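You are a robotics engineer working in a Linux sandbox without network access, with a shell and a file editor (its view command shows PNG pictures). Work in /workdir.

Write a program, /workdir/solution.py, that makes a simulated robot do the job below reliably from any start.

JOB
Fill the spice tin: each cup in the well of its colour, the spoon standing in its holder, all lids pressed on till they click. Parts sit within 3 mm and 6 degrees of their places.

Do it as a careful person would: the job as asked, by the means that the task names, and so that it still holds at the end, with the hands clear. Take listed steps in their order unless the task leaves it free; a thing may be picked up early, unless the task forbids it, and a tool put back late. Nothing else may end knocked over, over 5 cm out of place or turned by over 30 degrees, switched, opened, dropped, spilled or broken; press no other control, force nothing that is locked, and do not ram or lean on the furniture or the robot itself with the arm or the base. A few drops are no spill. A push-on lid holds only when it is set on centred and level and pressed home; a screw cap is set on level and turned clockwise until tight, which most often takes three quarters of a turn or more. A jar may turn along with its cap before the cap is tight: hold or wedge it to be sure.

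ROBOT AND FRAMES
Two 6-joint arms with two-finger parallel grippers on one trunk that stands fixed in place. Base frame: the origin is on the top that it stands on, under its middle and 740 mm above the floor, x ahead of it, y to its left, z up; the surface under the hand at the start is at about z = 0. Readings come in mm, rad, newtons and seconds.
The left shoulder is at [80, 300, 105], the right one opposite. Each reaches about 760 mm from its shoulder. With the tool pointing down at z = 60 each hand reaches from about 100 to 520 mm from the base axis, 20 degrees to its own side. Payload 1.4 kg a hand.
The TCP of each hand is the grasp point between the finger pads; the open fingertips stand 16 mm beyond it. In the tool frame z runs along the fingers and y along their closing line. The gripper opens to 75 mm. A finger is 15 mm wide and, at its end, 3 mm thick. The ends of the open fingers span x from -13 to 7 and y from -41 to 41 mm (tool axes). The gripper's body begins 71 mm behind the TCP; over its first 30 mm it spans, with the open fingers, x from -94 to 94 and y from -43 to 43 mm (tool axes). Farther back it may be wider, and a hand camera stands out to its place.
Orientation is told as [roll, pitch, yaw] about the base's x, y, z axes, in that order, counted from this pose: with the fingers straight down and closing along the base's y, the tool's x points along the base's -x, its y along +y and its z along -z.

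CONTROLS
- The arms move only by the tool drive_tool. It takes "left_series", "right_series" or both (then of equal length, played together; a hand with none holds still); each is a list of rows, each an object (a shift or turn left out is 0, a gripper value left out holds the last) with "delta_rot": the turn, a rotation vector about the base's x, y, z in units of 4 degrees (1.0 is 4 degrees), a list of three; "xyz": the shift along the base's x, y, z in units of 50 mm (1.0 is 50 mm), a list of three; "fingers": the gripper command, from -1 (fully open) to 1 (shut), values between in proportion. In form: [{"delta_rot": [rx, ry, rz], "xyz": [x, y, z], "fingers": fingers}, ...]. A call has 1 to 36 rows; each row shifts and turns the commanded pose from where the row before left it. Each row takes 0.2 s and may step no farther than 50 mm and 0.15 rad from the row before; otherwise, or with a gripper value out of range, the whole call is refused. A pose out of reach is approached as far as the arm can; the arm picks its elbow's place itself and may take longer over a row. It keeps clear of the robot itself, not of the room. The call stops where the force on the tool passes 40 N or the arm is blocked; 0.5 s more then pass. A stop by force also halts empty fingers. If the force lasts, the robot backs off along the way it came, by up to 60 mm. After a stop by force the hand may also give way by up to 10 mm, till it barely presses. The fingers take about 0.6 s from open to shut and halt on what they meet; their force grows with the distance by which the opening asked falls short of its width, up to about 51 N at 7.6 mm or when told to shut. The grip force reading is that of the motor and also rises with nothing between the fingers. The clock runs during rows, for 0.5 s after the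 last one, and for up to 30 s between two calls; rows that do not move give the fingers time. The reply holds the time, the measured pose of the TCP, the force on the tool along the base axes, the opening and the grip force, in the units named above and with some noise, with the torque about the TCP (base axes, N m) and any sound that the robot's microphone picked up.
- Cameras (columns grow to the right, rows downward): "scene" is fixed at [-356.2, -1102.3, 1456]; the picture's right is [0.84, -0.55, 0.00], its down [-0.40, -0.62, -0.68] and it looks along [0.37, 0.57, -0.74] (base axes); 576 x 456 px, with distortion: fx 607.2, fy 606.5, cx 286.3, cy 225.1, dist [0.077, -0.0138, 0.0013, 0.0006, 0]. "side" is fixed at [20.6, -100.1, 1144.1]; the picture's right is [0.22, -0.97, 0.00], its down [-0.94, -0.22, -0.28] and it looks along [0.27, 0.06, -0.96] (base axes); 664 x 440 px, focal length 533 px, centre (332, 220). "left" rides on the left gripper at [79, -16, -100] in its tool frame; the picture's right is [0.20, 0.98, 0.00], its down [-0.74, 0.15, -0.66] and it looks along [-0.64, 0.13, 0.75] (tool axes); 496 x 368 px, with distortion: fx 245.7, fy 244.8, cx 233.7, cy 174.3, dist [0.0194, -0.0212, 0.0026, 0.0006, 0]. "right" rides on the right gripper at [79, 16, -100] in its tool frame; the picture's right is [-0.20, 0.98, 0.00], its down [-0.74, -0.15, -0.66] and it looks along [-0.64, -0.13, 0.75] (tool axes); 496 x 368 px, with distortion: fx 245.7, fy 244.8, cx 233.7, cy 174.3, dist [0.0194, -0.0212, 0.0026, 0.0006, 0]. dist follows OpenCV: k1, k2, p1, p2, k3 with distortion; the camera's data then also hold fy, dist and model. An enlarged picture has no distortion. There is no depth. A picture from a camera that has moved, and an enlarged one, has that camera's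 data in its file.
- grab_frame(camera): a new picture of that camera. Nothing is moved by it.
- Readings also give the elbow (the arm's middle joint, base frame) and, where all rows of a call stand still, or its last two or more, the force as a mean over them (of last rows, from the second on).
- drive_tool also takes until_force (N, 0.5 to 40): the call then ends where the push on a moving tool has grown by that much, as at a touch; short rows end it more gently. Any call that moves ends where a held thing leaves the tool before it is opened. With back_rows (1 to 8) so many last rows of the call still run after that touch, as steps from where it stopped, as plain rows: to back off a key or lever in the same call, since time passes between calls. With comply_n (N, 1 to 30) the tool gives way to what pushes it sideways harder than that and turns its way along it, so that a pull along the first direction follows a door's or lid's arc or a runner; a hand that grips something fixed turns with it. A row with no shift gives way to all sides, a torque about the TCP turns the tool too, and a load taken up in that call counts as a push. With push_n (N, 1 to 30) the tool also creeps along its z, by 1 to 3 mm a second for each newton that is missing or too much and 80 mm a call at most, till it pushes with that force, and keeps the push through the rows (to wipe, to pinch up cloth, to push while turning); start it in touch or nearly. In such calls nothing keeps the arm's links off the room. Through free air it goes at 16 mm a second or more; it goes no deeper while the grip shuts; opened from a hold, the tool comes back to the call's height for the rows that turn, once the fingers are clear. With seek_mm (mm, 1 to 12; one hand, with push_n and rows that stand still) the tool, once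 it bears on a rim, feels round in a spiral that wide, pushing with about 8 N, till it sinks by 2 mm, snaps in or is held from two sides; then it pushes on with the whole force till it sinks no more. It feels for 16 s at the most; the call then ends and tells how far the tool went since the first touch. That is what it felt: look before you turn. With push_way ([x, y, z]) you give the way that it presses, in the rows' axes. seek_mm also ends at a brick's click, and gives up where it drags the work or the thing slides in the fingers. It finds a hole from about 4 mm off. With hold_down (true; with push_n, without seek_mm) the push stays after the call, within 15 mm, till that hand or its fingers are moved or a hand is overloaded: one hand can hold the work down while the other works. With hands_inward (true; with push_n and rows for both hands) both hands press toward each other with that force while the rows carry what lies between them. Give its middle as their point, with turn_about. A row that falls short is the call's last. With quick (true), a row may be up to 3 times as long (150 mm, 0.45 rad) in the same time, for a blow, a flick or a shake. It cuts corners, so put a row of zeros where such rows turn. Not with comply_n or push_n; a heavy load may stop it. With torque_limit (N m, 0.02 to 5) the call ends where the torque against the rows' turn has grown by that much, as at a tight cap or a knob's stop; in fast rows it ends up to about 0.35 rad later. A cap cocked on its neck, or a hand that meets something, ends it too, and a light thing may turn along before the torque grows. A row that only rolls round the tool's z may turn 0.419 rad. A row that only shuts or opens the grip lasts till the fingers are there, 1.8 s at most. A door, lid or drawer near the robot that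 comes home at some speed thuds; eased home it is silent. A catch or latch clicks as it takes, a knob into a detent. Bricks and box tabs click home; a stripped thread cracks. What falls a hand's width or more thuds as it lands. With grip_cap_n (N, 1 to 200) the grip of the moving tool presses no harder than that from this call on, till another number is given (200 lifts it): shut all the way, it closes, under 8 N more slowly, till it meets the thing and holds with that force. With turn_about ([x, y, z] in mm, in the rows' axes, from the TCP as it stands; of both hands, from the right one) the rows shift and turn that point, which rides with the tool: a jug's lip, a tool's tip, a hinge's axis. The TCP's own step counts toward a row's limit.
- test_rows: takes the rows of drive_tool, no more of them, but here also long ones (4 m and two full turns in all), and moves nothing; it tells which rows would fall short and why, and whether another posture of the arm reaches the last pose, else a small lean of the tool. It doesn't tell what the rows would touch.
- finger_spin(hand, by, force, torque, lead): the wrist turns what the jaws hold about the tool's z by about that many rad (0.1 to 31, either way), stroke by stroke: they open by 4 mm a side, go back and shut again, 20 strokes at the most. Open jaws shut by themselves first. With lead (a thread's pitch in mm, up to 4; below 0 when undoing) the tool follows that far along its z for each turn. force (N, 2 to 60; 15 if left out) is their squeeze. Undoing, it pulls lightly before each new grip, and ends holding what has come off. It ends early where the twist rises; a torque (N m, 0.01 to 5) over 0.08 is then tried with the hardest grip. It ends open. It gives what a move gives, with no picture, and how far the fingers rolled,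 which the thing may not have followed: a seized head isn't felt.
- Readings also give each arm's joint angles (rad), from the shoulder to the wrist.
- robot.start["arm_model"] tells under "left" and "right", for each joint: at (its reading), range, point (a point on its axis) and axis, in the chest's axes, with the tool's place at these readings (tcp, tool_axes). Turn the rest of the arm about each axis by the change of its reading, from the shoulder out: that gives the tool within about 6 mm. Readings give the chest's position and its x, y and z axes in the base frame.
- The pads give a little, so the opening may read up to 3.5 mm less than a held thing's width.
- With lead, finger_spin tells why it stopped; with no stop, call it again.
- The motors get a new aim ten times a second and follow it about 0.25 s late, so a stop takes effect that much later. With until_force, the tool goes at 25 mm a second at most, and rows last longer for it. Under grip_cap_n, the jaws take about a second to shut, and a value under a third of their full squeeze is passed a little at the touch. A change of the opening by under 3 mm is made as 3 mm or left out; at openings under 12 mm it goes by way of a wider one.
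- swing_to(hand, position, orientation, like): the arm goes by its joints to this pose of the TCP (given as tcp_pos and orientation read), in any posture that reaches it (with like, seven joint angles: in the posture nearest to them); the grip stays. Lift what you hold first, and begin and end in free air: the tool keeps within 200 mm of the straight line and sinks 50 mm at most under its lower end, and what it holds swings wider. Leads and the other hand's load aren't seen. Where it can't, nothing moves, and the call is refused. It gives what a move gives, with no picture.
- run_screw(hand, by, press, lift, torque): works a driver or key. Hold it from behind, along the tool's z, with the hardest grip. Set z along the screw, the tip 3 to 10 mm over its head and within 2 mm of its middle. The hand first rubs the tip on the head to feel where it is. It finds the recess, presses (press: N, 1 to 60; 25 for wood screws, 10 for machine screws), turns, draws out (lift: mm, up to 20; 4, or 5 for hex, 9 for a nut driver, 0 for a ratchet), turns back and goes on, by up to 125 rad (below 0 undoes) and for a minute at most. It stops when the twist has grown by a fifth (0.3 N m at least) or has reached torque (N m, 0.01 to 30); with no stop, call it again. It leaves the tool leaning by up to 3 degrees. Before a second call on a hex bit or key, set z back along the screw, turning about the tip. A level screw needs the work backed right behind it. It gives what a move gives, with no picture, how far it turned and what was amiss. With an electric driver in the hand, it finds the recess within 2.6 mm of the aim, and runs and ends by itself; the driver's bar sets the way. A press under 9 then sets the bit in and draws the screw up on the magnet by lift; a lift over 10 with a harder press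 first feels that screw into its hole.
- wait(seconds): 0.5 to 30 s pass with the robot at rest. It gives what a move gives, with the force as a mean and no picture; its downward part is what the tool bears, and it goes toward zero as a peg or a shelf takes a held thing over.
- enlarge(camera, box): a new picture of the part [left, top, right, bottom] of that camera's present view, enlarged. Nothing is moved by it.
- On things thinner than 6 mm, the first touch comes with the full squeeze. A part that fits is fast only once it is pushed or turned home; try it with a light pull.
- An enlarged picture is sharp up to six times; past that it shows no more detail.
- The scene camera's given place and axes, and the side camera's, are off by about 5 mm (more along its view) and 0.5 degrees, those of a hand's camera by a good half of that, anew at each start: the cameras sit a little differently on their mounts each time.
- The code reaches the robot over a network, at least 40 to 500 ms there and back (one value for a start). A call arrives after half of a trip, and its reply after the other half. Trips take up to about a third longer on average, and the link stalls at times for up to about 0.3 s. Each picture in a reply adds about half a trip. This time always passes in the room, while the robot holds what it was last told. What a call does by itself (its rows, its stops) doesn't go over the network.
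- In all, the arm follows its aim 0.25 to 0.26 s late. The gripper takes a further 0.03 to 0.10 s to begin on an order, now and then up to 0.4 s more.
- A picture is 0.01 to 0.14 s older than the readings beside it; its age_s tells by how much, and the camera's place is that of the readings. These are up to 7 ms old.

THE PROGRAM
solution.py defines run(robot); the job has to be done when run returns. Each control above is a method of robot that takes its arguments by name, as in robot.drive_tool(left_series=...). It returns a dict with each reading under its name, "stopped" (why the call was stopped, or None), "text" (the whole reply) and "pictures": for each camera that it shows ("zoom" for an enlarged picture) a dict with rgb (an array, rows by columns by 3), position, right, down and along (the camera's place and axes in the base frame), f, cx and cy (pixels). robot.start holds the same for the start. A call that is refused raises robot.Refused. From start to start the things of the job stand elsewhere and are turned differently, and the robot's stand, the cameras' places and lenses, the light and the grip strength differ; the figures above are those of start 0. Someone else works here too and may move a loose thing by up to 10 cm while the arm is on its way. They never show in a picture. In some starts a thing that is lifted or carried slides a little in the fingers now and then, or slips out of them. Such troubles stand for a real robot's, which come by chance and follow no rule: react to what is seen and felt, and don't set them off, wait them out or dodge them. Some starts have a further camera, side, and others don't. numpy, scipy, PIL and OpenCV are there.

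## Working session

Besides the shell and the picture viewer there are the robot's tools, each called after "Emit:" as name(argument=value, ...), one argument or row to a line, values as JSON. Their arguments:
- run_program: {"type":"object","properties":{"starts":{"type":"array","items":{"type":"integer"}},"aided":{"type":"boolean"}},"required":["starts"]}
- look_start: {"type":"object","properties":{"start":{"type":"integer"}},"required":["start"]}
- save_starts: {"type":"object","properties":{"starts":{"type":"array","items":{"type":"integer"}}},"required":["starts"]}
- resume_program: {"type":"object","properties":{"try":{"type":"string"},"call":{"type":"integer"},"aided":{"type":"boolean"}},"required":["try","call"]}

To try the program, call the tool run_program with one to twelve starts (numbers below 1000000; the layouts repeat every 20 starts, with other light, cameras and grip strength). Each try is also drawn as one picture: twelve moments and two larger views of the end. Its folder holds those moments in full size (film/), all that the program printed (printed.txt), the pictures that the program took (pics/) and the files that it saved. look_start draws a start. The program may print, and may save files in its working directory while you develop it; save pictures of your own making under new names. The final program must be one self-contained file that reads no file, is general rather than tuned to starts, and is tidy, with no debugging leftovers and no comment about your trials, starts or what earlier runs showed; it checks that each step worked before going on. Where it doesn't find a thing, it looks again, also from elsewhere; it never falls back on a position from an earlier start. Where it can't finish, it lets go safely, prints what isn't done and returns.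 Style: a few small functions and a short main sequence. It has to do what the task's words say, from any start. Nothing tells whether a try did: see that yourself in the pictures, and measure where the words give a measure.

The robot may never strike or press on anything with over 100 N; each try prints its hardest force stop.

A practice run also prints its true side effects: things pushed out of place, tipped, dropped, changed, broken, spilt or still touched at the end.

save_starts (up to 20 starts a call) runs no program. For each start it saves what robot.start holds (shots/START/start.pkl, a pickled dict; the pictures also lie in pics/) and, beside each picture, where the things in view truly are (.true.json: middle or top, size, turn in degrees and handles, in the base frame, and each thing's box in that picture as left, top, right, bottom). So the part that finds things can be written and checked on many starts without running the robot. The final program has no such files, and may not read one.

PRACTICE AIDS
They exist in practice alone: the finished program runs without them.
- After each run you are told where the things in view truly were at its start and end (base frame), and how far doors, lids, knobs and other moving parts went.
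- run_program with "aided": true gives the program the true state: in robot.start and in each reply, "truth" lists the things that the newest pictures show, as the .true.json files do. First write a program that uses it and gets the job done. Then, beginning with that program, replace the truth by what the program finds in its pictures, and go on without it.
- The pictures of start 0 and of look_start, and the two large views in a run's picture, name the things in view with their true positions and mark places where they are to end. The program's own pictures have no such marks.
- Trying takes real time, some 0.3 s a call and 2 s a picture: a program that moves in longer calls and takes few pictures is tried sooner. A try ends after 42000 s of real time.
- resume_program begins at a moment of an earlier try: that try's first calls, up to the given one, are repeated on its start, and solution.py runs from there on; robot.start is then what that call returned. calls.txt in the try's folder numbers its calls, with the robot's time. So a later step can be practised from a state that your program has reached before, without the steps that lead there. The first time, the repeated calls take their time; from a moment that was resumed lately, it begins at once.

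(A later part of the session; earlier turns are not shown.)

```bash
cd /workdir; ls; wc -l src/*; cat build.sh
```

```text
an1.py
an2.py
an3.py
an4.py
base.py
build.sh
dev.py
f1.py
f2.py
f3.py
f4.py
fing.pkl
fing2.pkl
kin.py
kin2.py
mont.py
ov.py
pics
plot.py
runs
shots
show.py
solution.py
src
start0
t1.py
t2.py
t3.py
t4.py
t5.py
t6.py
views.pkl
vis.py
x1.py
   94 src/a_base.py
  156 src/b_arm.py
   93 src/c_things.py
  116 src/d_sight.py
  108 src/e_spot.py
   99 src/f_scene.py
  108 src/g_handle.py
   24 src/z_dev.py
  798 total
#!/bin/sh
# build.sh [experiment.py]
cd /workdir && cat src/[a-y]*.py src/z_dev.py $1 > solution.py && python -c "import ast;ast.parse(open('solution.py').read())" && wc -l solution.py
```

```bash
cd /workdir; cat src/a_base.py src/b_arm.py
```

```text
"""Fill the spice tin: the spoon, the seven cups, their lids, and last the big lid."""
import collections
import itertools

import cv2
import numpy as np
from scipy.ndimage import gaussian_filter1d
from scipy.optimize import linear_sum_assignment
from scipy.spatial.transform import Rotation

# Lengths are in mm and angles in degrees, except for joint angles and rotation vectors.
UP = np.array([0.0, 0.0, 1.0])
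DOWN = np.diag([-1.0, 1.0, -1.0])          # tool axes with the fingers straight down


class Trouble(Exception):
    """A step did not work out."""


# ---------------------------------------------------------------- geometry

def rot(vector):
    return cv2.Rodrigues(np.asarray(vector, float))[0]


def rotvec(matrix):
    return Rotation.from_matrix(matrix).as_rotvec()


def unit(vectors):
    return vectors / (np.linalg.norm(vectors, axis=-1, keepdims=True) + 1e-9)


def heading(degrees):
    angle = np.radians(degrees)
    return np.stack([np.cos(angle), np.sin(angle), 0 * angle], -1)


def bearing(vector):
    return np.degrees(np.arctan2(vector[1], vector[0]))


def wrap(degrees, period=360.0):
    return (degrees + period / 2) % period - period / 2


def apart(a, b):
    return float(np.hypot(a[0] - b[0], a[1] - b[1]))


def at_height(point, z):
    return np.array([point[0], point[1], z], float)


def turned(yaw):
    return rot(UP * np.radians(yaw))


def tool_axes(yaw, lean):
    """Tool axes: the fingers lean toward `yaw` and close level across it."""
    return turned(yaw) @ rot([0, -np.radians(lean), 0]) @ DOWN


class Body:
    """Something with a pose, which is kept in the frame of its parent."""

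    def __init__(self, place, axes=np.eye(3), parent=None):
        self.place, self.axes, self.parent = np.array(place, float), axes, parent

    def pose(self):
        if self.parent is None:
            return self.place, self.axes
        place, axes = self.parent.pose()
        return place + axes @ self.place, axes @ self.axes

    def world(self, points):
        place, axes = self.pose()
        return place + points @ axes.T

    def local(self, points):
        place, axes = self.pose()
        return (points - place) @ axes

    def attach(self, parent):
        """Ride on another parent, or on none, from now on."""
        self.place, self.axes = self.pose()
        self.parent = parent
        if parent is not None:
            self.place, self.axes = parent.local(self.place), parent.pose()[1].T @ self.axes

    def rides_on(self, other):
        return self is other or (self.parent is not None and self.parent.rides_on(other))


# ---------------------------------------------------------------- the arms

JOINTS = [0, 1, 3, 4, 5, 6]                       # the readings that belong to real joints
PLAY = np.array([7, 18, 18, 13, 11, 11]) / 1000   # rad by which friction holds each joint back
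FULL_OPEN = 75.0


class Chain:
    """Kinematics of one arm."""

    def __init__(self, model, chest):
        self.rest = np.array(model["at"])[JOINTS]
        self.limits = np.array(model["range"])[JOINTS]
        self.points = np.array(model["point"])[JOINTS] + chest
        self.axes = unit(np.array(model["axis"])[JOINTS])
        self.tcp = np.array(model["tcp"]) + chest
        self.tool = Rotation.from_matrix(np.array(model["tool_axes"]).T).as_matrix()
        self.base = self.points[0]

    def forward(self, q):
        """TCP, tool axes and Jacobian (with 200 mm to a rad of turn)."""
        turn, shift, points, axes = np.eye(3), np.zeros(3), [], []
        for point, axis, angle in zip(self.points, self.axes, q - self.rest):
            points.append(turn @ point + shift)
            axes.append(turn @ axis)
            turn = turn @ rot(axis * angle)
            shift = points[-1] - turn @ point
        tcp, axes = turn @ self.tcp + shift, np.array(axes)
        return tcp, turn @ self.tool, np.vstack([np.cross(axes, tcp - points).T, 200 * axes.T])

    def inverse(self, tcp, axes, q=None, margin=0.0):
        """Joint angles for a pose, or None if it is out of reach."""
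        if q is None:
            q = self.rest.copy()
            q[0] = self.axes[0, 2] * np.radians(bearing(tcp - self.base))
        for _ in range(30):
            here, now, jacobian = self.forward(q)
            error = np.r_[tcp - here, 200 * rotvec(axes @ now.T)]
            if np.linalg.norm(error) < 0.02:
                return q
            step = np.linalg.solve(jacobian.T @ jacobian + 4 * np.eye(6), jacobian.T @ error)
            q = np.clip(q + step / max(1, 2 * np.abs(step).max()),
                        self.limits[:, 0] + margin, self.limits[:, 1] - margin)
        return None


class Arm(Body):
    """One arm. Its pose is that of the TCP: the readings, corrected by what its camera has seen."""

    def __init__(self, robot, side):
        super().__init__(np.zeros(3))
        self.robot, self.side = robot, side
        self.chain = Chain(robot.start["arm_model"][side], np.array(robot.start["chest position"]))
        self.skew, self.shift = np.eye(3), np.zeros(3)   # true pose against the readings
        self.mount = np.zeros(3)                         # true place of the camera against the given one
        self.slack = np.zeros(6)                         # command minus joint angle
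        self.way, self.lead = np.ones(6), PLAY           # how the joints ran in the last landing
        self.yaw_doubt = 0.05 ** 2                       # variance of the skew about z
        self.held = None
        self.read(robot.start)

    def read(self, reply):
        self.read_tcp = np.array(reply[self.side + "_tcp_pos"])
        self.read_axes = Rotation.from_euler("xyz", reply[self.side + "_orientation"]).as_matrix() @ DOWN
        self.place, self.axes = self.read_tcp + self.shift, self.skew @ self.read_axes
        self.width = reply[self.side + "_grip_width"]
        self.force = np.array(reply[self.side + "_contact_force"])
        coarse = np.array(reply[self.side + "_joint angles"])[JOINTS]
        here, _, jacobian = self.chain.forward(coarse)
        self.q = coarse + np.linalg.pinv(jacobian[:3]) @ (self.read_tcp - here)

    def learn(self):
        """Keep what a fit has changed in the pose as the correction of the readings."""
        self.skew, self.shift = self.axes @ self.read_axes.T, self.place - self.read_tcp

    def joints_for(self, tcp, axes, near=None, margin=0.0):
        return self.chain.inverse(tcp - self.shift, self.skew.T @ axes, near, margin)

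    def solve(self, tcp, axes, near=None):
        q = self.joints_for(tcp, axes, near)
        if q is None:
            raise Trouble(f"the {self.side} hand cannot reach {np.round(tcp)}")
        return q

    def drive(self, commands, opening=None, rest=0, **options):
        """Play joint commands as rows, and keep track of the slack in each joint."""
        command = self.q + self.slack
        last, rows = self.chain.forward(command), []
        for command in commands:
            pose = self.chain.forward(command)
            shift, turn = pose[0] - last[0], rotvec(pose[1] @ last[1].T)
            parts = int(max(np.linalg.norm(shift) / 48, np.linalg.norm(turn) / 0.145)) + 1
            rows += [{"xyz": list(shift / 50 / parts), "delta_rot": list(np.degrees(turn) / 4 / parts)}] * parts
            last = pose
        rows += [{"xyz": [0, 0, 0]}] * rest
        if opening is not None:
            rows = [dict(row, fingers=float(np.clip(1 - 2 * opening / FULL_OPEN, -1, 1))) for row in rows]
        for first in range(0, len(rows), 36):
            reply = self.robot.drive_tool(**{self.side + "_series": rows[first:first + 36]}, **options)
            self.read(reply)
            if reply["stopped"]:
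                self.slack = np.zeros(6)
                return reply
        self.slack = command - self.q
        return reply

    def follow(self, path, rest=1, **options):
        """Go through joint postures, leading each joint by its friction."""
        commands, last, lead, before = [], self.q, self.slack.copy(), self.q
        for q in path:
            moves = np.abs(q - last) > 0.001
            lead = np.where(moves, np.sign(q - last) * PLAY, lead)
            last = np.where(moves, q, last)
            commands.append(last + lead)
        reply = self.drive(commands, rest=rest, **options)
        slid = (np.abs(self.q - before) > 0.01) & (np.abs(self.q - path[-1]) < 0.05)
        self.slack += np.where(slid, 0.3 * (lead - self.slack), 0)
        return reply

    def line(self, tcp, axes=None, pace=15.0, **options):
        """Move straight to a pose, `pace` mm to a row."""
        turn = np.zeros(3) if axes is None else rotvec(axes @ self.axes.T)
        count = int(max(np.linalg.norm(tcp - self.place) / pace, np.linalg.norm(turn) / 0.1)) + 1
        path = [self.q]
        for part in np.arange(1, count + 1) / count:
            path.append(self.solve(self.place + part * (tcp - self.place), rot(part * turn) @ self.axes, path[-1]))
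        return self.follow(path[1:], **options)

    def swing(self, tcp, axes, **options):
        """Move by the joints to a pose in free air, without sinking on the way."""
        goal, path = self.solve(tcp, axes), []
        count = int(max(np.linalg.norm(tcp - self.place) / 30, np.abs(goal - self.q).max() / 0.1)) + 2
        for part in np.arange(1, count + 1) / count:
            q = self.q + (goal - self.q) * part
            here, _, jacobian = self.chain.forward(q)
            sunk = (1 - part) * self.place[2] + part * tcp[2] - here[2] - self.shift[2]
            path.append(q + np.linalg.lstsq(jacobian, np.r_[UP * max(sunk, 0), 0, 0, 0], rcond=0.02)[0])
        return self.follow(path, rest=2, **options)

    def land(self, tcp, axes, rise=12.0, **options):
        """Come down on a pose in one run from a little above, since joints that creep would jump."""
        goal = self.solve(tcp, axes, self.q)
        above = self.solve(tcp + rise * UP, axes, goal)
        way = np.where(goal - above < -0.004, -1, 1)
        above = goal - way * np.maximum(way * (goal - above), 0.014)
        lead = np.where(way == self.way, self.lead, way * PLAY)
        back, rows = above - way * PLAY, int(rise / 5) + 1
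        commands = [back, back] + [above + lead + (goal - above) * k / rows for k in range(rows + 1)]
        reply = self.drive(commands, rest=1, **options)
        self.way, self.lead = way, lead + 0.7 * (self.slack - lead)
        return reply

    def grip(self, opening, **options):
        return self.drive([], opening=opening, rest=4, **options)
```

```bash
cd /workdir; cat src/c_things.py src/d_sight.py
```

```text
# ---------------------------------------------------------------- the things

# A shape has its origin in the middle of its foot. Rings are round edges: (x, y, z, radius).
# Tubes are its bulk: (x, y, bottom, top, inner radius, outer radius). Posts are tubes whose outline shows.
Shape = collections.namedtuple("Shape", "rings tubes posts radius height grip match")
TRAY = 4.0
WELLS = {"turmeric": np.zeros(3), "urad": 61.3 * heading(-30), "mustard": 61.3 * heading(30),
         "chilli": 61.3 * heading(-90), "cumin": 61.3 * heading(-150), "fennel": 61.3 * heading(90),
         "masoor": 61.3 * heading(150)}          # in the order of the instruction sheet
HOLDER = np.array([80.0, 0.0, 0.0])
TIN = Shape([(x, y, 11.7, 25.7) for x, y, _ in WELLS.values()] + [(0, 0, 50, 96), (0, 0, 50, 95)],
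            [(0, 0, 0, 50, 95, 96)], [], 96, 50, None, 0.5)
CUP = Shape([(0, 0, 42, 28), (0, 0, 42, 26.5)], [(0, 0, 0, 42, 0, 28)], [], 28, 42, (38.5, 56), 0.55)
LID = Shape([(0, 0, 6, 29)], [], [(0, 0, 10, 24, 0, 6)], 29, 24, (17, 12), 0.4)
BIG_LID = Shape([(0, 0, 30, 100)], [], [(0, 0, 35, 52, 0, 11)], 100, 52, (43, 22), 0.4)
SPOON = Shape([], [], [(0, 0, 0, 34, 0, 2.5)], 8, 53, (45, 6), 0.3)
FINGER = np.array([[-39.4, 1, -26.1], [-5.7, 0, 15.9], [6.7, 0, 16], [7.2, 2.7, 17.1], [7.3, 7.7, -11],
                   [7.3, 19.6, -39.4]])           # outline from the camera's side; y counts from the pad


def both_fingers(points, opening):
    return [(points + [0, opening / 2, 0]) * [1, side, 1] for side in (1, -1)]


def stroke(start, end, count):
    """Points along a straight edge, and its direction at each."""
    parts = (np.arange(count)[:, None] + 0.7) / (count + 0.4)
    return start + parts * (end - start), np.tile(unit(end - start), (count, 1))


class Thing(Body):
    def __init__(self, name, shape, place, axes=np.eye(3), parent=None):
        super().__init__(place, axes, parent)
        self.name, self.shape = name, shape

    def corners(self, margin):
        """Points all round its foot and its top."""
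        circle = (self.shape.radius + margin) * heading(np.arange(0, 360, 30))
        return self.world(np.vstack([circle, circle + UP * self.shape.height]))

    def overlaps(self, other):
        """Whether the two stand where both cannot."""
        mine, theirs = self.pose()[0], other.pose()[0]
        return abs(mine[2] - theirs[2]) < 20 and apart(mine, theirs) < self.shape.radius + other.shape.radius - 12

    def gap(self, points):
        """How near the points come to it, or to the room under it."""
        points, gaps = self.local(points), []
        for x, y, _, top, inner, outer in self.shape.tubes + self.shape.posts:
            reach = np.linalg.norm(points[:, :2] - [x, y], axis=1)
            aside, above = np.maximum(inner - reach, reach - outer), points[:, 2] - top
            gaps.append(np.where((aside > 0) & (above > 0), np.hypot(aside, above), np.maximum(aside, above)).min())
        return min(gaps)

    def edges(self, eye):
        """Points and directions of the edges that may show from `eye`; all in the thing's frame."""
        found = []
        for x, y, z, radius in self.shape.rings:
            angles = np.linspace(0, 360, int(12 * np.sqrt(radius)), endpoint=False)
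            found.append(([x, y, z] + radius * heading(angles), heading(angles + 90)))
        for x, y, bottom, top, _, radius in self.shape.posts:
            facing = bearing(eye - [x, y, 0])
            arc = facing + np.linspace(-60, 60, 7)
            found.append(([x, y, bottom] + radius * heading(arc), heading(arc + 90)))
            found.append(([x, y, top] - radius * heading(arc), heading(arc + 90)))
            for side in radius * heading(facing + np.array([-90, 90])):
                found.append(stroke(side + [x, y, bottom], side + [x, y, top], int((top - bottom) / 2) + 1))
        return [np.vstack(part) for part in zip(*found)]

    def hides(self, points, eye, margin):
        """Which points it hides from `eye`, if it were thicker by `margin`."""
        points, eye = self.local(points), self.local(eye)
        hidden, rays = np.zeros(len(points), bool), eye - points
        for x, y, bottom, top, inner, outer in self.shape.tubes + self.shape.posts:
            ends = (np.array([[bottom - margin], [top + margin]]) - points[:, 2]) / (rays[:, 2] + 1e-6)
            first, last = np.sort(np.clip(ends, 0, 1), axis=0)
            start, way = points[:, :2] - [x, y], rays[:, :2]
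            closest = np.clip(-(start * way).sum(1) / (way * way).sum(1), first, last)
            reach = np.linalg.norm(start + np.array([closest, first, last])[..., None] * way, axis=2)
            hidden |= (last > first) & (reach[0] < outer + margin) & (reach.max(0) > inner + margin)
        return hidden


class Fingers(Thing):
    def __init__(self, arm):
        super().__init__("fingers", None, np.zeros(3), parent=arm)

    def edges(self, eye):
        found = [stroke(start, end, count) for outline in both_fingers(FINGER, self.parent.width)
                 for start, end, count in zip(outline, outline[1:], (12, 3, 2, 8, 10))]
        return [np.vstack(part) for part in zip(*found)]


# ---------------------------------------------------------------- pictures

class View(Body):
    """A picture from a hand's camera. It is good for as long as that hand stands still."""

    def __init__(self, arm, picture):
        axes = Rotation.from_matrix(np.array([picture[key] for key in ("right", "down", "along")]).T).as_matrix()
        super().__init__((picture["position"] - arm.read_tcp) @ arm.read_axes + arm.mount,
                         arm.read_axes.T @ axes, arm)
        self.focal = np.array([picture["f"], picture.get("fy", picture["f"])])
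        self.centre = np.array([picture["cx"], picture["cy"]]) - 0.5
        self.rgb = picture["rgb"].astype(np.float32) / 255
        self.size = self.rgb.shape[1::-1]
        if "dist" in picture:
            lens = np.vstack([np.c_[np.diag(self.focal), self.centre], UP])
            maps = cv2.initUndistortRectifyMap(lens, np.array(picture["dist"]), None, lens, self.size, cv2.CV_32F)
            self.rgb = np.clip(cv2.remap(self.rgb, *maps, cv2.INTER_CUBIC, borderMode=cv2.BORDER_REPLICATE), 0, 1)
        self.lab = cv2.cvtColor(self.rgb, cv2.COLOR_RGB2Lab)
        self.free = self.past_hand()

    def past_hand(self):
        """Mask of the pixels that the camera's own gripper does not cover."""
        free = np.ones(self.size[::-1], np.uint8)
        finger = np.vstack([FINGER, [[7, 0, -62], [7, 30, -62], [-60, 0, -50]]])
        palm = np.array([[-60, -150, -38], [-60, 150, -38], [0, 150, -90], [0, -150, -90]])
        for part in both_fingers(finger, self.parent.width) + [palm]:
            cv2.fillConvexPoly(free, cv2.convexHull(self.pixels(self.parent.world(part)).astype(np.int32)), 0)
        rim = 2 * int(self.focal[0] / 130) + 3
        return cv2.erode(free, np.ones((rim, rim)), borderValue=0).astype(np.float32)

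    def pixels(self, points):
        local = self.local(points)
        return local[..., :2] / np.maximum(local[..., 2:], 1) * self.focal + self.centre

    def shows(self, points):
        return sample(self.free, self.pixels(points)[None])[0] > 0.9


def sample(image, pixels):
    return cv2.remap(image, pixels.astype(np.float32), None, cv2.INTER_LINEAR)


def open_edges(view, thing, things):
    """The thing's edges that nothing hides in the view."""
    eye, axes = view.pose()[0], thing.pose()[1]
    points, ways = thing.edges(thing.local(eye))
    points = thing.world(points)
    seen = view.shows(points)
    for other in things:
        seen &= ~other.hides(points, eye, -0.4 if other is thing else 0.8)
    return points[seen], ways[seen] @ axes.T


def edge_errors(view, points, ways, blur):
    """How far the picture's edges lie beside these, how sure that is, and which way that is measured."""
    local = view.local(points)
    across = unit(np.cross(ways, points - view.pose()[0]))
    spots = view.pixels(points)
    along = unit(view.pixels(points + 0.1 * ways) - spots)
    normal = along[:, ::-1] * [1, -1]
    scale = ((view.pixels(points + 0.1 * across) - spots) * normal).sum(1) / 0.1      # pixels to a mm
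    spread = np.maximum(blur * np.abs(scale), 0.6)[:, None]
    steps = np.arange(-(3 * spread.max() + 2).round(), 3 * spread.max() + 2, 0.5)
    lines = spots[:, None] + steps[:, None] * normal[:, None]
    colours = sum(sample(view.lab, lines + k * along[:, None]) for k in (-1, 0, 1)) / 3
    slope = 2 * np.linalg.norm(gaussian_filter1d(colours, 1.2, axis=1, order=1), axis=2)
    left, middle, right = slope[:, :-2], slope[:, 1:-1], slope[:, 2:]
    peak = (middle > left) & (middle >= right) & (sample(view.free, lines[:, 1:-1]) > 0.9)
    where = steps[1:-1] + 0.25 * np.clip((left - right) / np.minimum(left + right - 2 * middle, -1e-6), -1, 1)
    weight = peak * middle ** 2 / (middle ** 2 + 9) * np.exp(-0.5 * (where / spread) ** 2)
    total = weight.sum(1)
    return (weight * where).sum(1) / (total + 1e-9) / scale, total / (total + 0.15), across


def fit(views, things, freedom, screens=(), blurs=(3, 2.2, 1.6, 1.2, 0.9, 0.7, 0.5, 0.4, 0.4)):
    """Move bodies till the things' edges match the views; tell for each thing how much of it matches.

    `freedom` gives, for each body that may move, how unsure its turn and its place are."""
    sure = np.concatenate([1 / (np.r_[np.radians(turn), shift] + 1e-5) ** 2 for turn, shift in freedom.values()])
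    moved, support = np.zeros(len(sure)), {}
    for blur in blurs:
        normal, pull = np.diag(sure), -sure * moved
        support = {thing: np.zeros(2) for thing in things}
        for view, thing in itertools.product(views, things):
            points, ways = open_edges(view, thing, screens)
            if len(points) < 3:
                continue
            errors, weights, across = edge_errors(view, points, ways, blur)
            support[thing] += weights.sum(), len(points)
            rows = np.hstack([(int(thing.rides_on(body)) - view.rides_on(body)) * leverage(body, points, across)
                              for body in freedom])
            weights = weights / (0.5 + blur) ** 2
            normal += rows.T @ (weights[:, None] * rows)
            pull += rows.T @ (weights * errors)
        step = np.linalg.solve(normal, pull)
        moved += step
        for body, change in zip(freedom, step.reshape(-1, 6)):
            body.axes, body.place = rot(change[:3]) @ body.axes, body.place + change[3:]
    return {thing: matched / max(count, 25) for thing, (matched, count) in support.items()}


def leverage(body, points, across):
    """How a turn and a shift of the body, in its parent's axes, move points along `across`."""
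    axes = np.eye(3) if body.parent is None else body.parent.pose()[1]
    return np.hstack([np.cross(points - body.pose()[0], across) @ axes, across @ axes])


def calibrate(arm, views):
    """Find where the camera truly sits, from the outline of the fingers in pictures of different scenes."""
    view = views[-1]
    view.lab = cv2.cvtColor(np.max([each.rgb for each in views], axis=0), cv2.COLOR_RGB2Lab)
    view.free, before = np.ones_like(view.free), view.place
    fit([view], [Fingers(arm)], {view: ([0, 0, 0], [4, 4, 4])}, blurs=(5, 5, 4, 3, 2, 1.5, 1, 0.7, 0.5))
    arm.mount = arm.mount + view.place - before
```

```bash
cd /workdir; cat src/e_spot.py src/f_scene.py
```

```text
# ---------------------------------------------------------------- spotting things

CELL = 1.5          # mm to a pixel of a plan
TINTS = {"turmeric": (0.3, -1.5, -0.3), "masoor": (0.64, -0.55, -0.4), "chilli": (1.13, -0.21, -0.6),
         "urad": (0.06, -0.12, -0.33), "mustard": (0.14, -0.05, -1.6), "cumin": (0.32, -0.35, -1.05),
         "fennel": (-0.15, -0.64, -0.7), "tray": (-0.02, 0.04, -0.75), "wood": (0.3, -0.5, -0.3)}
TINT_SPREAD = np.array([0.08, 0.13, 0.25])


class Plan:
    """A view redrawn as from straight above, true to scale for what lies at height z."""

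    def __init__(self, view, z):
        self.eye, axes = view.pose()
        steps = np.arange(-210, 210, CELL)
        middle = self.eye + 100 * unit(at_height(axes[:, 2], 0))
        self.points = np.dstack(np.meshgrid(middle[0] + steps, middle[1] + steps, z))
        pixels = view.pixels(self.points)
        self.free = (sample(view.free, pixels) > 0.9) & (unit(self.eye - self.points)[..., 2] > 0.46)
        self.lab = sample(view.lab, pixels)
        logs = np.log(sample(view.rgb, pixels) + 0.02)
        # A tint is the logarithm of red to green, of blue to green, and of the brightness.
        self.tint = np.dstack([logs[..., 0] - logs[..., 1], logs[..., 2] - logs[..., 1], logs.max(2)])

    def roundness(self, radius):
        """For each place, how much of a circle round it lies on edges."""
        smooth = cv2.GaussianBlur(self.lab, None, 0.7)
        across, down = (cv2.Sobel(smooth, -1, *way) / 8 for way in ((1, 0), (0, 1)))
        xx, yy, xy = (across ** 2).sum(2), (down ** 2).sum(2), (across * down).sum(2)
        steps = CELL * np.arange(-int(radius / CELL) - 4, int(radius / CELL) + 5)
        x, y = np.meshgrid(steps, steps)
        ring = np.exp(-0.5 * ((np.hypot(x, y) - radius) / 1.5) ** 2)
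        ring, twice, weight = ring / ring.sum(), 2 * np.arctan2(y, x), self.free / (xx + yy + 4)
        edge = spread((xx - yy) * weight, ring * np.cos(twice)) + spread(2 * xy * weight, ring * np.sin(twice))
        return edge / np.maximum(spread(self.free, ring), 0.6)

    def discs(self, radius):
        """Name and place of the round patches that have a spice's colour, the clearest first."""
        score, found = self.roundness(radius), []
        cells = np.argwhere((score > 0.5) & (score == cv2.dilate(score, disc(40))))
        for cell in sorted(map(tuple, cells), key=lambda cell: -score[cell]):
            tint, around = (self.tint_near(self.points[cell], *reach) for reach in ((0, 19), (30, 38)))
            off, name = min((np.linalg.norm((tint - TINTS[name]) / TINT_SPREAD), name) for name in TINTS)
            if off < 4 and name in WELLS and np.linalg.norm((tint - around) / TINT_SPREAD) > 0.9:
                found.append((name, self.points[cell]))
        return found

    def tint_near(self, place, inner, outer):
        distance = np.linalg.norm(self.points - place, axis=2)
        tints = self.tint[self.free & (distance >= inner) & (distance < outer)]
        return np.median(tints, axis=0) if len(tints) > 120 else np.full(3, np.nan)

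    def blobs(self, mask):
        """Middle, width, area, tint and surrounding tint of each patch that is wholly in view."""
        mask = cv2.morphologyEx(mask.astype(np.uint8), cv2.MORPH_OPEN, disc(4))
        depth, (count, labels) = cv2.distanceTransform(mask, cv2.DIST_L2, 5), cv2.connectedComponents(mask)
        for label in range(1, count):
            patch = labels == label
            if self.free[patch].all():
                middle = self.points[patch].mean(0)
                yield (middle, 2 * CELL * depth[patch].max() - CELL, patch.sum() * CELL ** 2,
                       np.median(self.tint[patch], axis=0), self.tint_near(middle, 16, 26))

    def lowered(self, place, z):
        """Where the line of sight through a place on the plan meets height z."""
        return self.eye + (place - self.eye) * (z - self.eye[2]) / (place[2] - self.eye[2])


def spread(image, kernel):
    return cv2.filter2D(image.astype(np.float32), -1, kernel, borderType=cv2.BORDER_CONSTANT)


def disc(diameter):
    size = 2 * int(diameter / CELL / 2) + 1
    return cv2.getStructuringElement(cv2.MORPH_ELLIPSE, (size, size))


def spot_tin(discs):
    """The tin, from three or more coloured discs that lie as its wells do."""
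    best = []
    for (name, place), (other, there) in itertools.combinations(discs, 2):
        axes = turned(bearing(there - place) - bearing(WELLS[other] - WELLS[name]))
        agree = [each for each in discs if apart(place + axes @ (WELLS[each[0]] - WELLS[name]), each[1]) < 9]
        best = max(best, agree, key=len)
    if len(best) < 3:
        return None
    wells, places = (np.array([x + 1j * y for x, y, _ in points])
                     for points in ([WELLS[name] for name, _ in best], [place for _, place in best]))
    yaw = np.angle(np.vdot(wells - wells.mean(), places - places.mean()))
    middle = places.mean() - wells.mean() * np.exp(1j * yaw)
    return Thing("tin", TIN, [middle.real, middle.imag, 0], rot(UP * yaw))


def spot_small_things(plan):
    """Lids by their black knobs, and the spoon as a small brass patch with grey all round."""
    found, (red, blue, light) = [], cv2.split(plan.tint)
    for place, width, area, tint, around in plan.blobs(cv2.morphologyEx(light, cv2.MORPH_BLACKHAT, disc(42)) > 0.6):
        if tint[2] < -1.5 and np.abs(tint[:2]).max() < 0.25 and tint[2] + 0.7 < around[2]:
            if 9 < width < 17.5 and area < 560:
                found.append(Thing("lid", LID, at_height(plan.lowered(place, TRAY + 17), TRAY)))
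            elif 19 < width < 34 and area < 1500:
                found.insert(0, Thing("big lid", BIG_LID, at_height(plan.lowered(place, TRAY + 43), TRAY)))
    for place, width, area, tint, around in plan.blobs((blue < -0.55) & (red > 0.12)):
        if width < 26 and 70 < area < 900 and tint[1] < -0.75 and tint[0] < 0.6 and around[1] > -0.25:
            found.append(Thing("spoon", SPOON, at_height(plan.lowered(place, TRAY + 40), TRAY)))
    return found


# ---------------------------------------------------------------- what is where

class Scene:
    """What the hands' cameras have seen so far."""

    def __init__(self, robot):
        self.robot, self.things, self.tin = robot, [], None
        self.left, self.right = Arm(robot, "left"), Arm(robot, "right")
        self.last_look = {}          # for each arm: where it was, and where it saw which loose things

    def loose(self, name=None):
        return [thing for thing in self.things if thing.parent is None and name in (None, thing.name)]

    def packed(self, name=None):
        return [thing for thing in self.things
                if thing.parent is not None and thing.rides_on(self.tin) and name in (None, thing.name)]

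    def frame(self, arm):
        return View(arm, self.robot.grab_frame(camera=arm.side)["pictures"][arm.side])

    def close_up(self, view, points):
        """An enlarged picture of the part of a view that holds the points."""
        pixels, size = view.pixels(points), np.array(view.size)
        half = size * np.clip((np.ptp(pixels, axis=0) / size).max() / 2, 0.1, 0.5)
        middle = np.clip((pixels.min(0) + pixels.max(0)) / 2, half, size - half)
        box = [int(value) for value in np.r_[middle - half, middle + half]]
        return View(view.parent, self.robot.enlarge(camera=view.parent.side, box=box)["pictures"]["zoom"])

    def look(self, arm, closely=None):
        """Take a picture, bring the scene and the arm's pose up to date, and return the things that it shows."""
        views = [self.frame(arm)]
        before = {thing: (thing.place, thing.axes) for thing in self.loose()}
        spotted = self.spot(views[0])
        shown = spotted + self.packed() * (self.tin in spotted) + [arm.held] * bool(arm.held)
        if closely in shown:
            views.append(self.close_up(views[0], closely.corners(8)))
        tilt = min(0.2 + np.linalg.norm(arm.place - self.last_look.get(arm, [1e3])[0]) / 200, 4)
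        freedom = {arm: ([tilt, tilt, 0], [0, 0, 2 * tilt])}
        freedom.update({thing: ([0, 0, 3 * (thing is self.tin)], [6, 6, 0]) for thing in spotted})
        if arm.held:
            freedom[arm.held.parent] = ([1, 3, 1], [2, 0.7, 2])
        support = fit(views, shown, freedom, self.things)
        seen = [thing for thing in shown if support[thing] > thing.shape.match]
        for thing in self.loose():
            if thing not in seen and thing in before:
                thing.place, thing.axes = before[thing]
            if thing not in seen and (thing not in before or self.is_gone(thing, views[0], seen)):
                self.things.remove(thing)
        self.tin = next(iter(self.loose("tin")), None)
        self.straighten(arm, [thing for thing in seen if thing.parent is None])
        return seen

    def spot(self, view):
        """The loose things that a view seems to show, put where it shows them; new ones join the scene."""
        low, cups = Plan(view, 12), Plan(view, 46).discs(27.2)
        filled = [thing.name for thing in self.packed()]
        tin = spot_tin([each for each in low.discs(25.7) if each[0] not in filled]
                       + [each for each in cups if each[0] in filled])
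        spotted = [self.enter(tin, 1000)] if tin else []
        self.tin = next(iter(self.loose("tin")), None)
        if not tin and self.tin and apart(view.parent.place, self.tin.place) < 130:
            spotted.append(self.tin)
        for thing in [Thing(name, CUP, at_height(place, TRAY)) for name, place in cups] + spot_small_things(low):
            top = thing.world(UP * thing.shape.height)[None]
            known = spotted + [each for each in self.things if each.parent or each is self.tin]
            if not any(each.overlaps(thing) or each.hides(top, low.eye, 3)[0] for each in known):
                spotted.append(self.enter(thing, 45))
        return spotted

    def enter(self, thing, reach):
        for known in sorted(self.loose(thing.name), key=lambda each: apart(each.place, thing.place)):
            if apart(known.place, thing.place) < reach:
                known.place, known.axes = thing.place, thing.axes
                return known
        self.things.append(thing)
        return thing

    def is_gone(self, thing, view, seen):
        """Whether a thing that the view does not show ought to have been in it."""
        points, eye = thing.corners(3), view.pose()[0]
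        plain = (unit(eye - thing.place)[2] > 0.7 and view.shows(points).all()
                 and not any(each.hides(points, eye, 3).any() for each in self.things if each is not thing))
        return thing is not self.tin and (plain or any(each.overlaps(thing) for each in seen))

    def straighten(self, arm, seen):
        """Correct the hand's yaw by how standing things seem to drift sideways as it travels."""
        was, places = self.last_look.get(arm, (None, {}))
        drifts = [thing.place - places[thing] for thing in seen if thing in places]
        if drifts and np.linalg.norm(np.median(drifts, axis=0)) < 4 + 0.1 * apart(arm.place, was):
            sideways = np.cross(UP, arm.place - was)
            gain = arm.yaw_doubt / (arm.yaw_doubt * sideways @ sideways + 3.0 ** 2)
            turn = rot(UP * gain * (sideways @ np.median(drifts, axis=0)))
            arm.yaw_doubt = arm.yaw_doubt * (1 - gain * sideways @ sideways) + 0.002 ** 2
            for body in [arm] + seen:
                body.place, body.axes = arm.place + turn @ (body.place - arm.place), turn @ body.axes
        arm.learn()
        self.last_look[arm] = arm.place, {thing: thing.place for thing in seen}
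```

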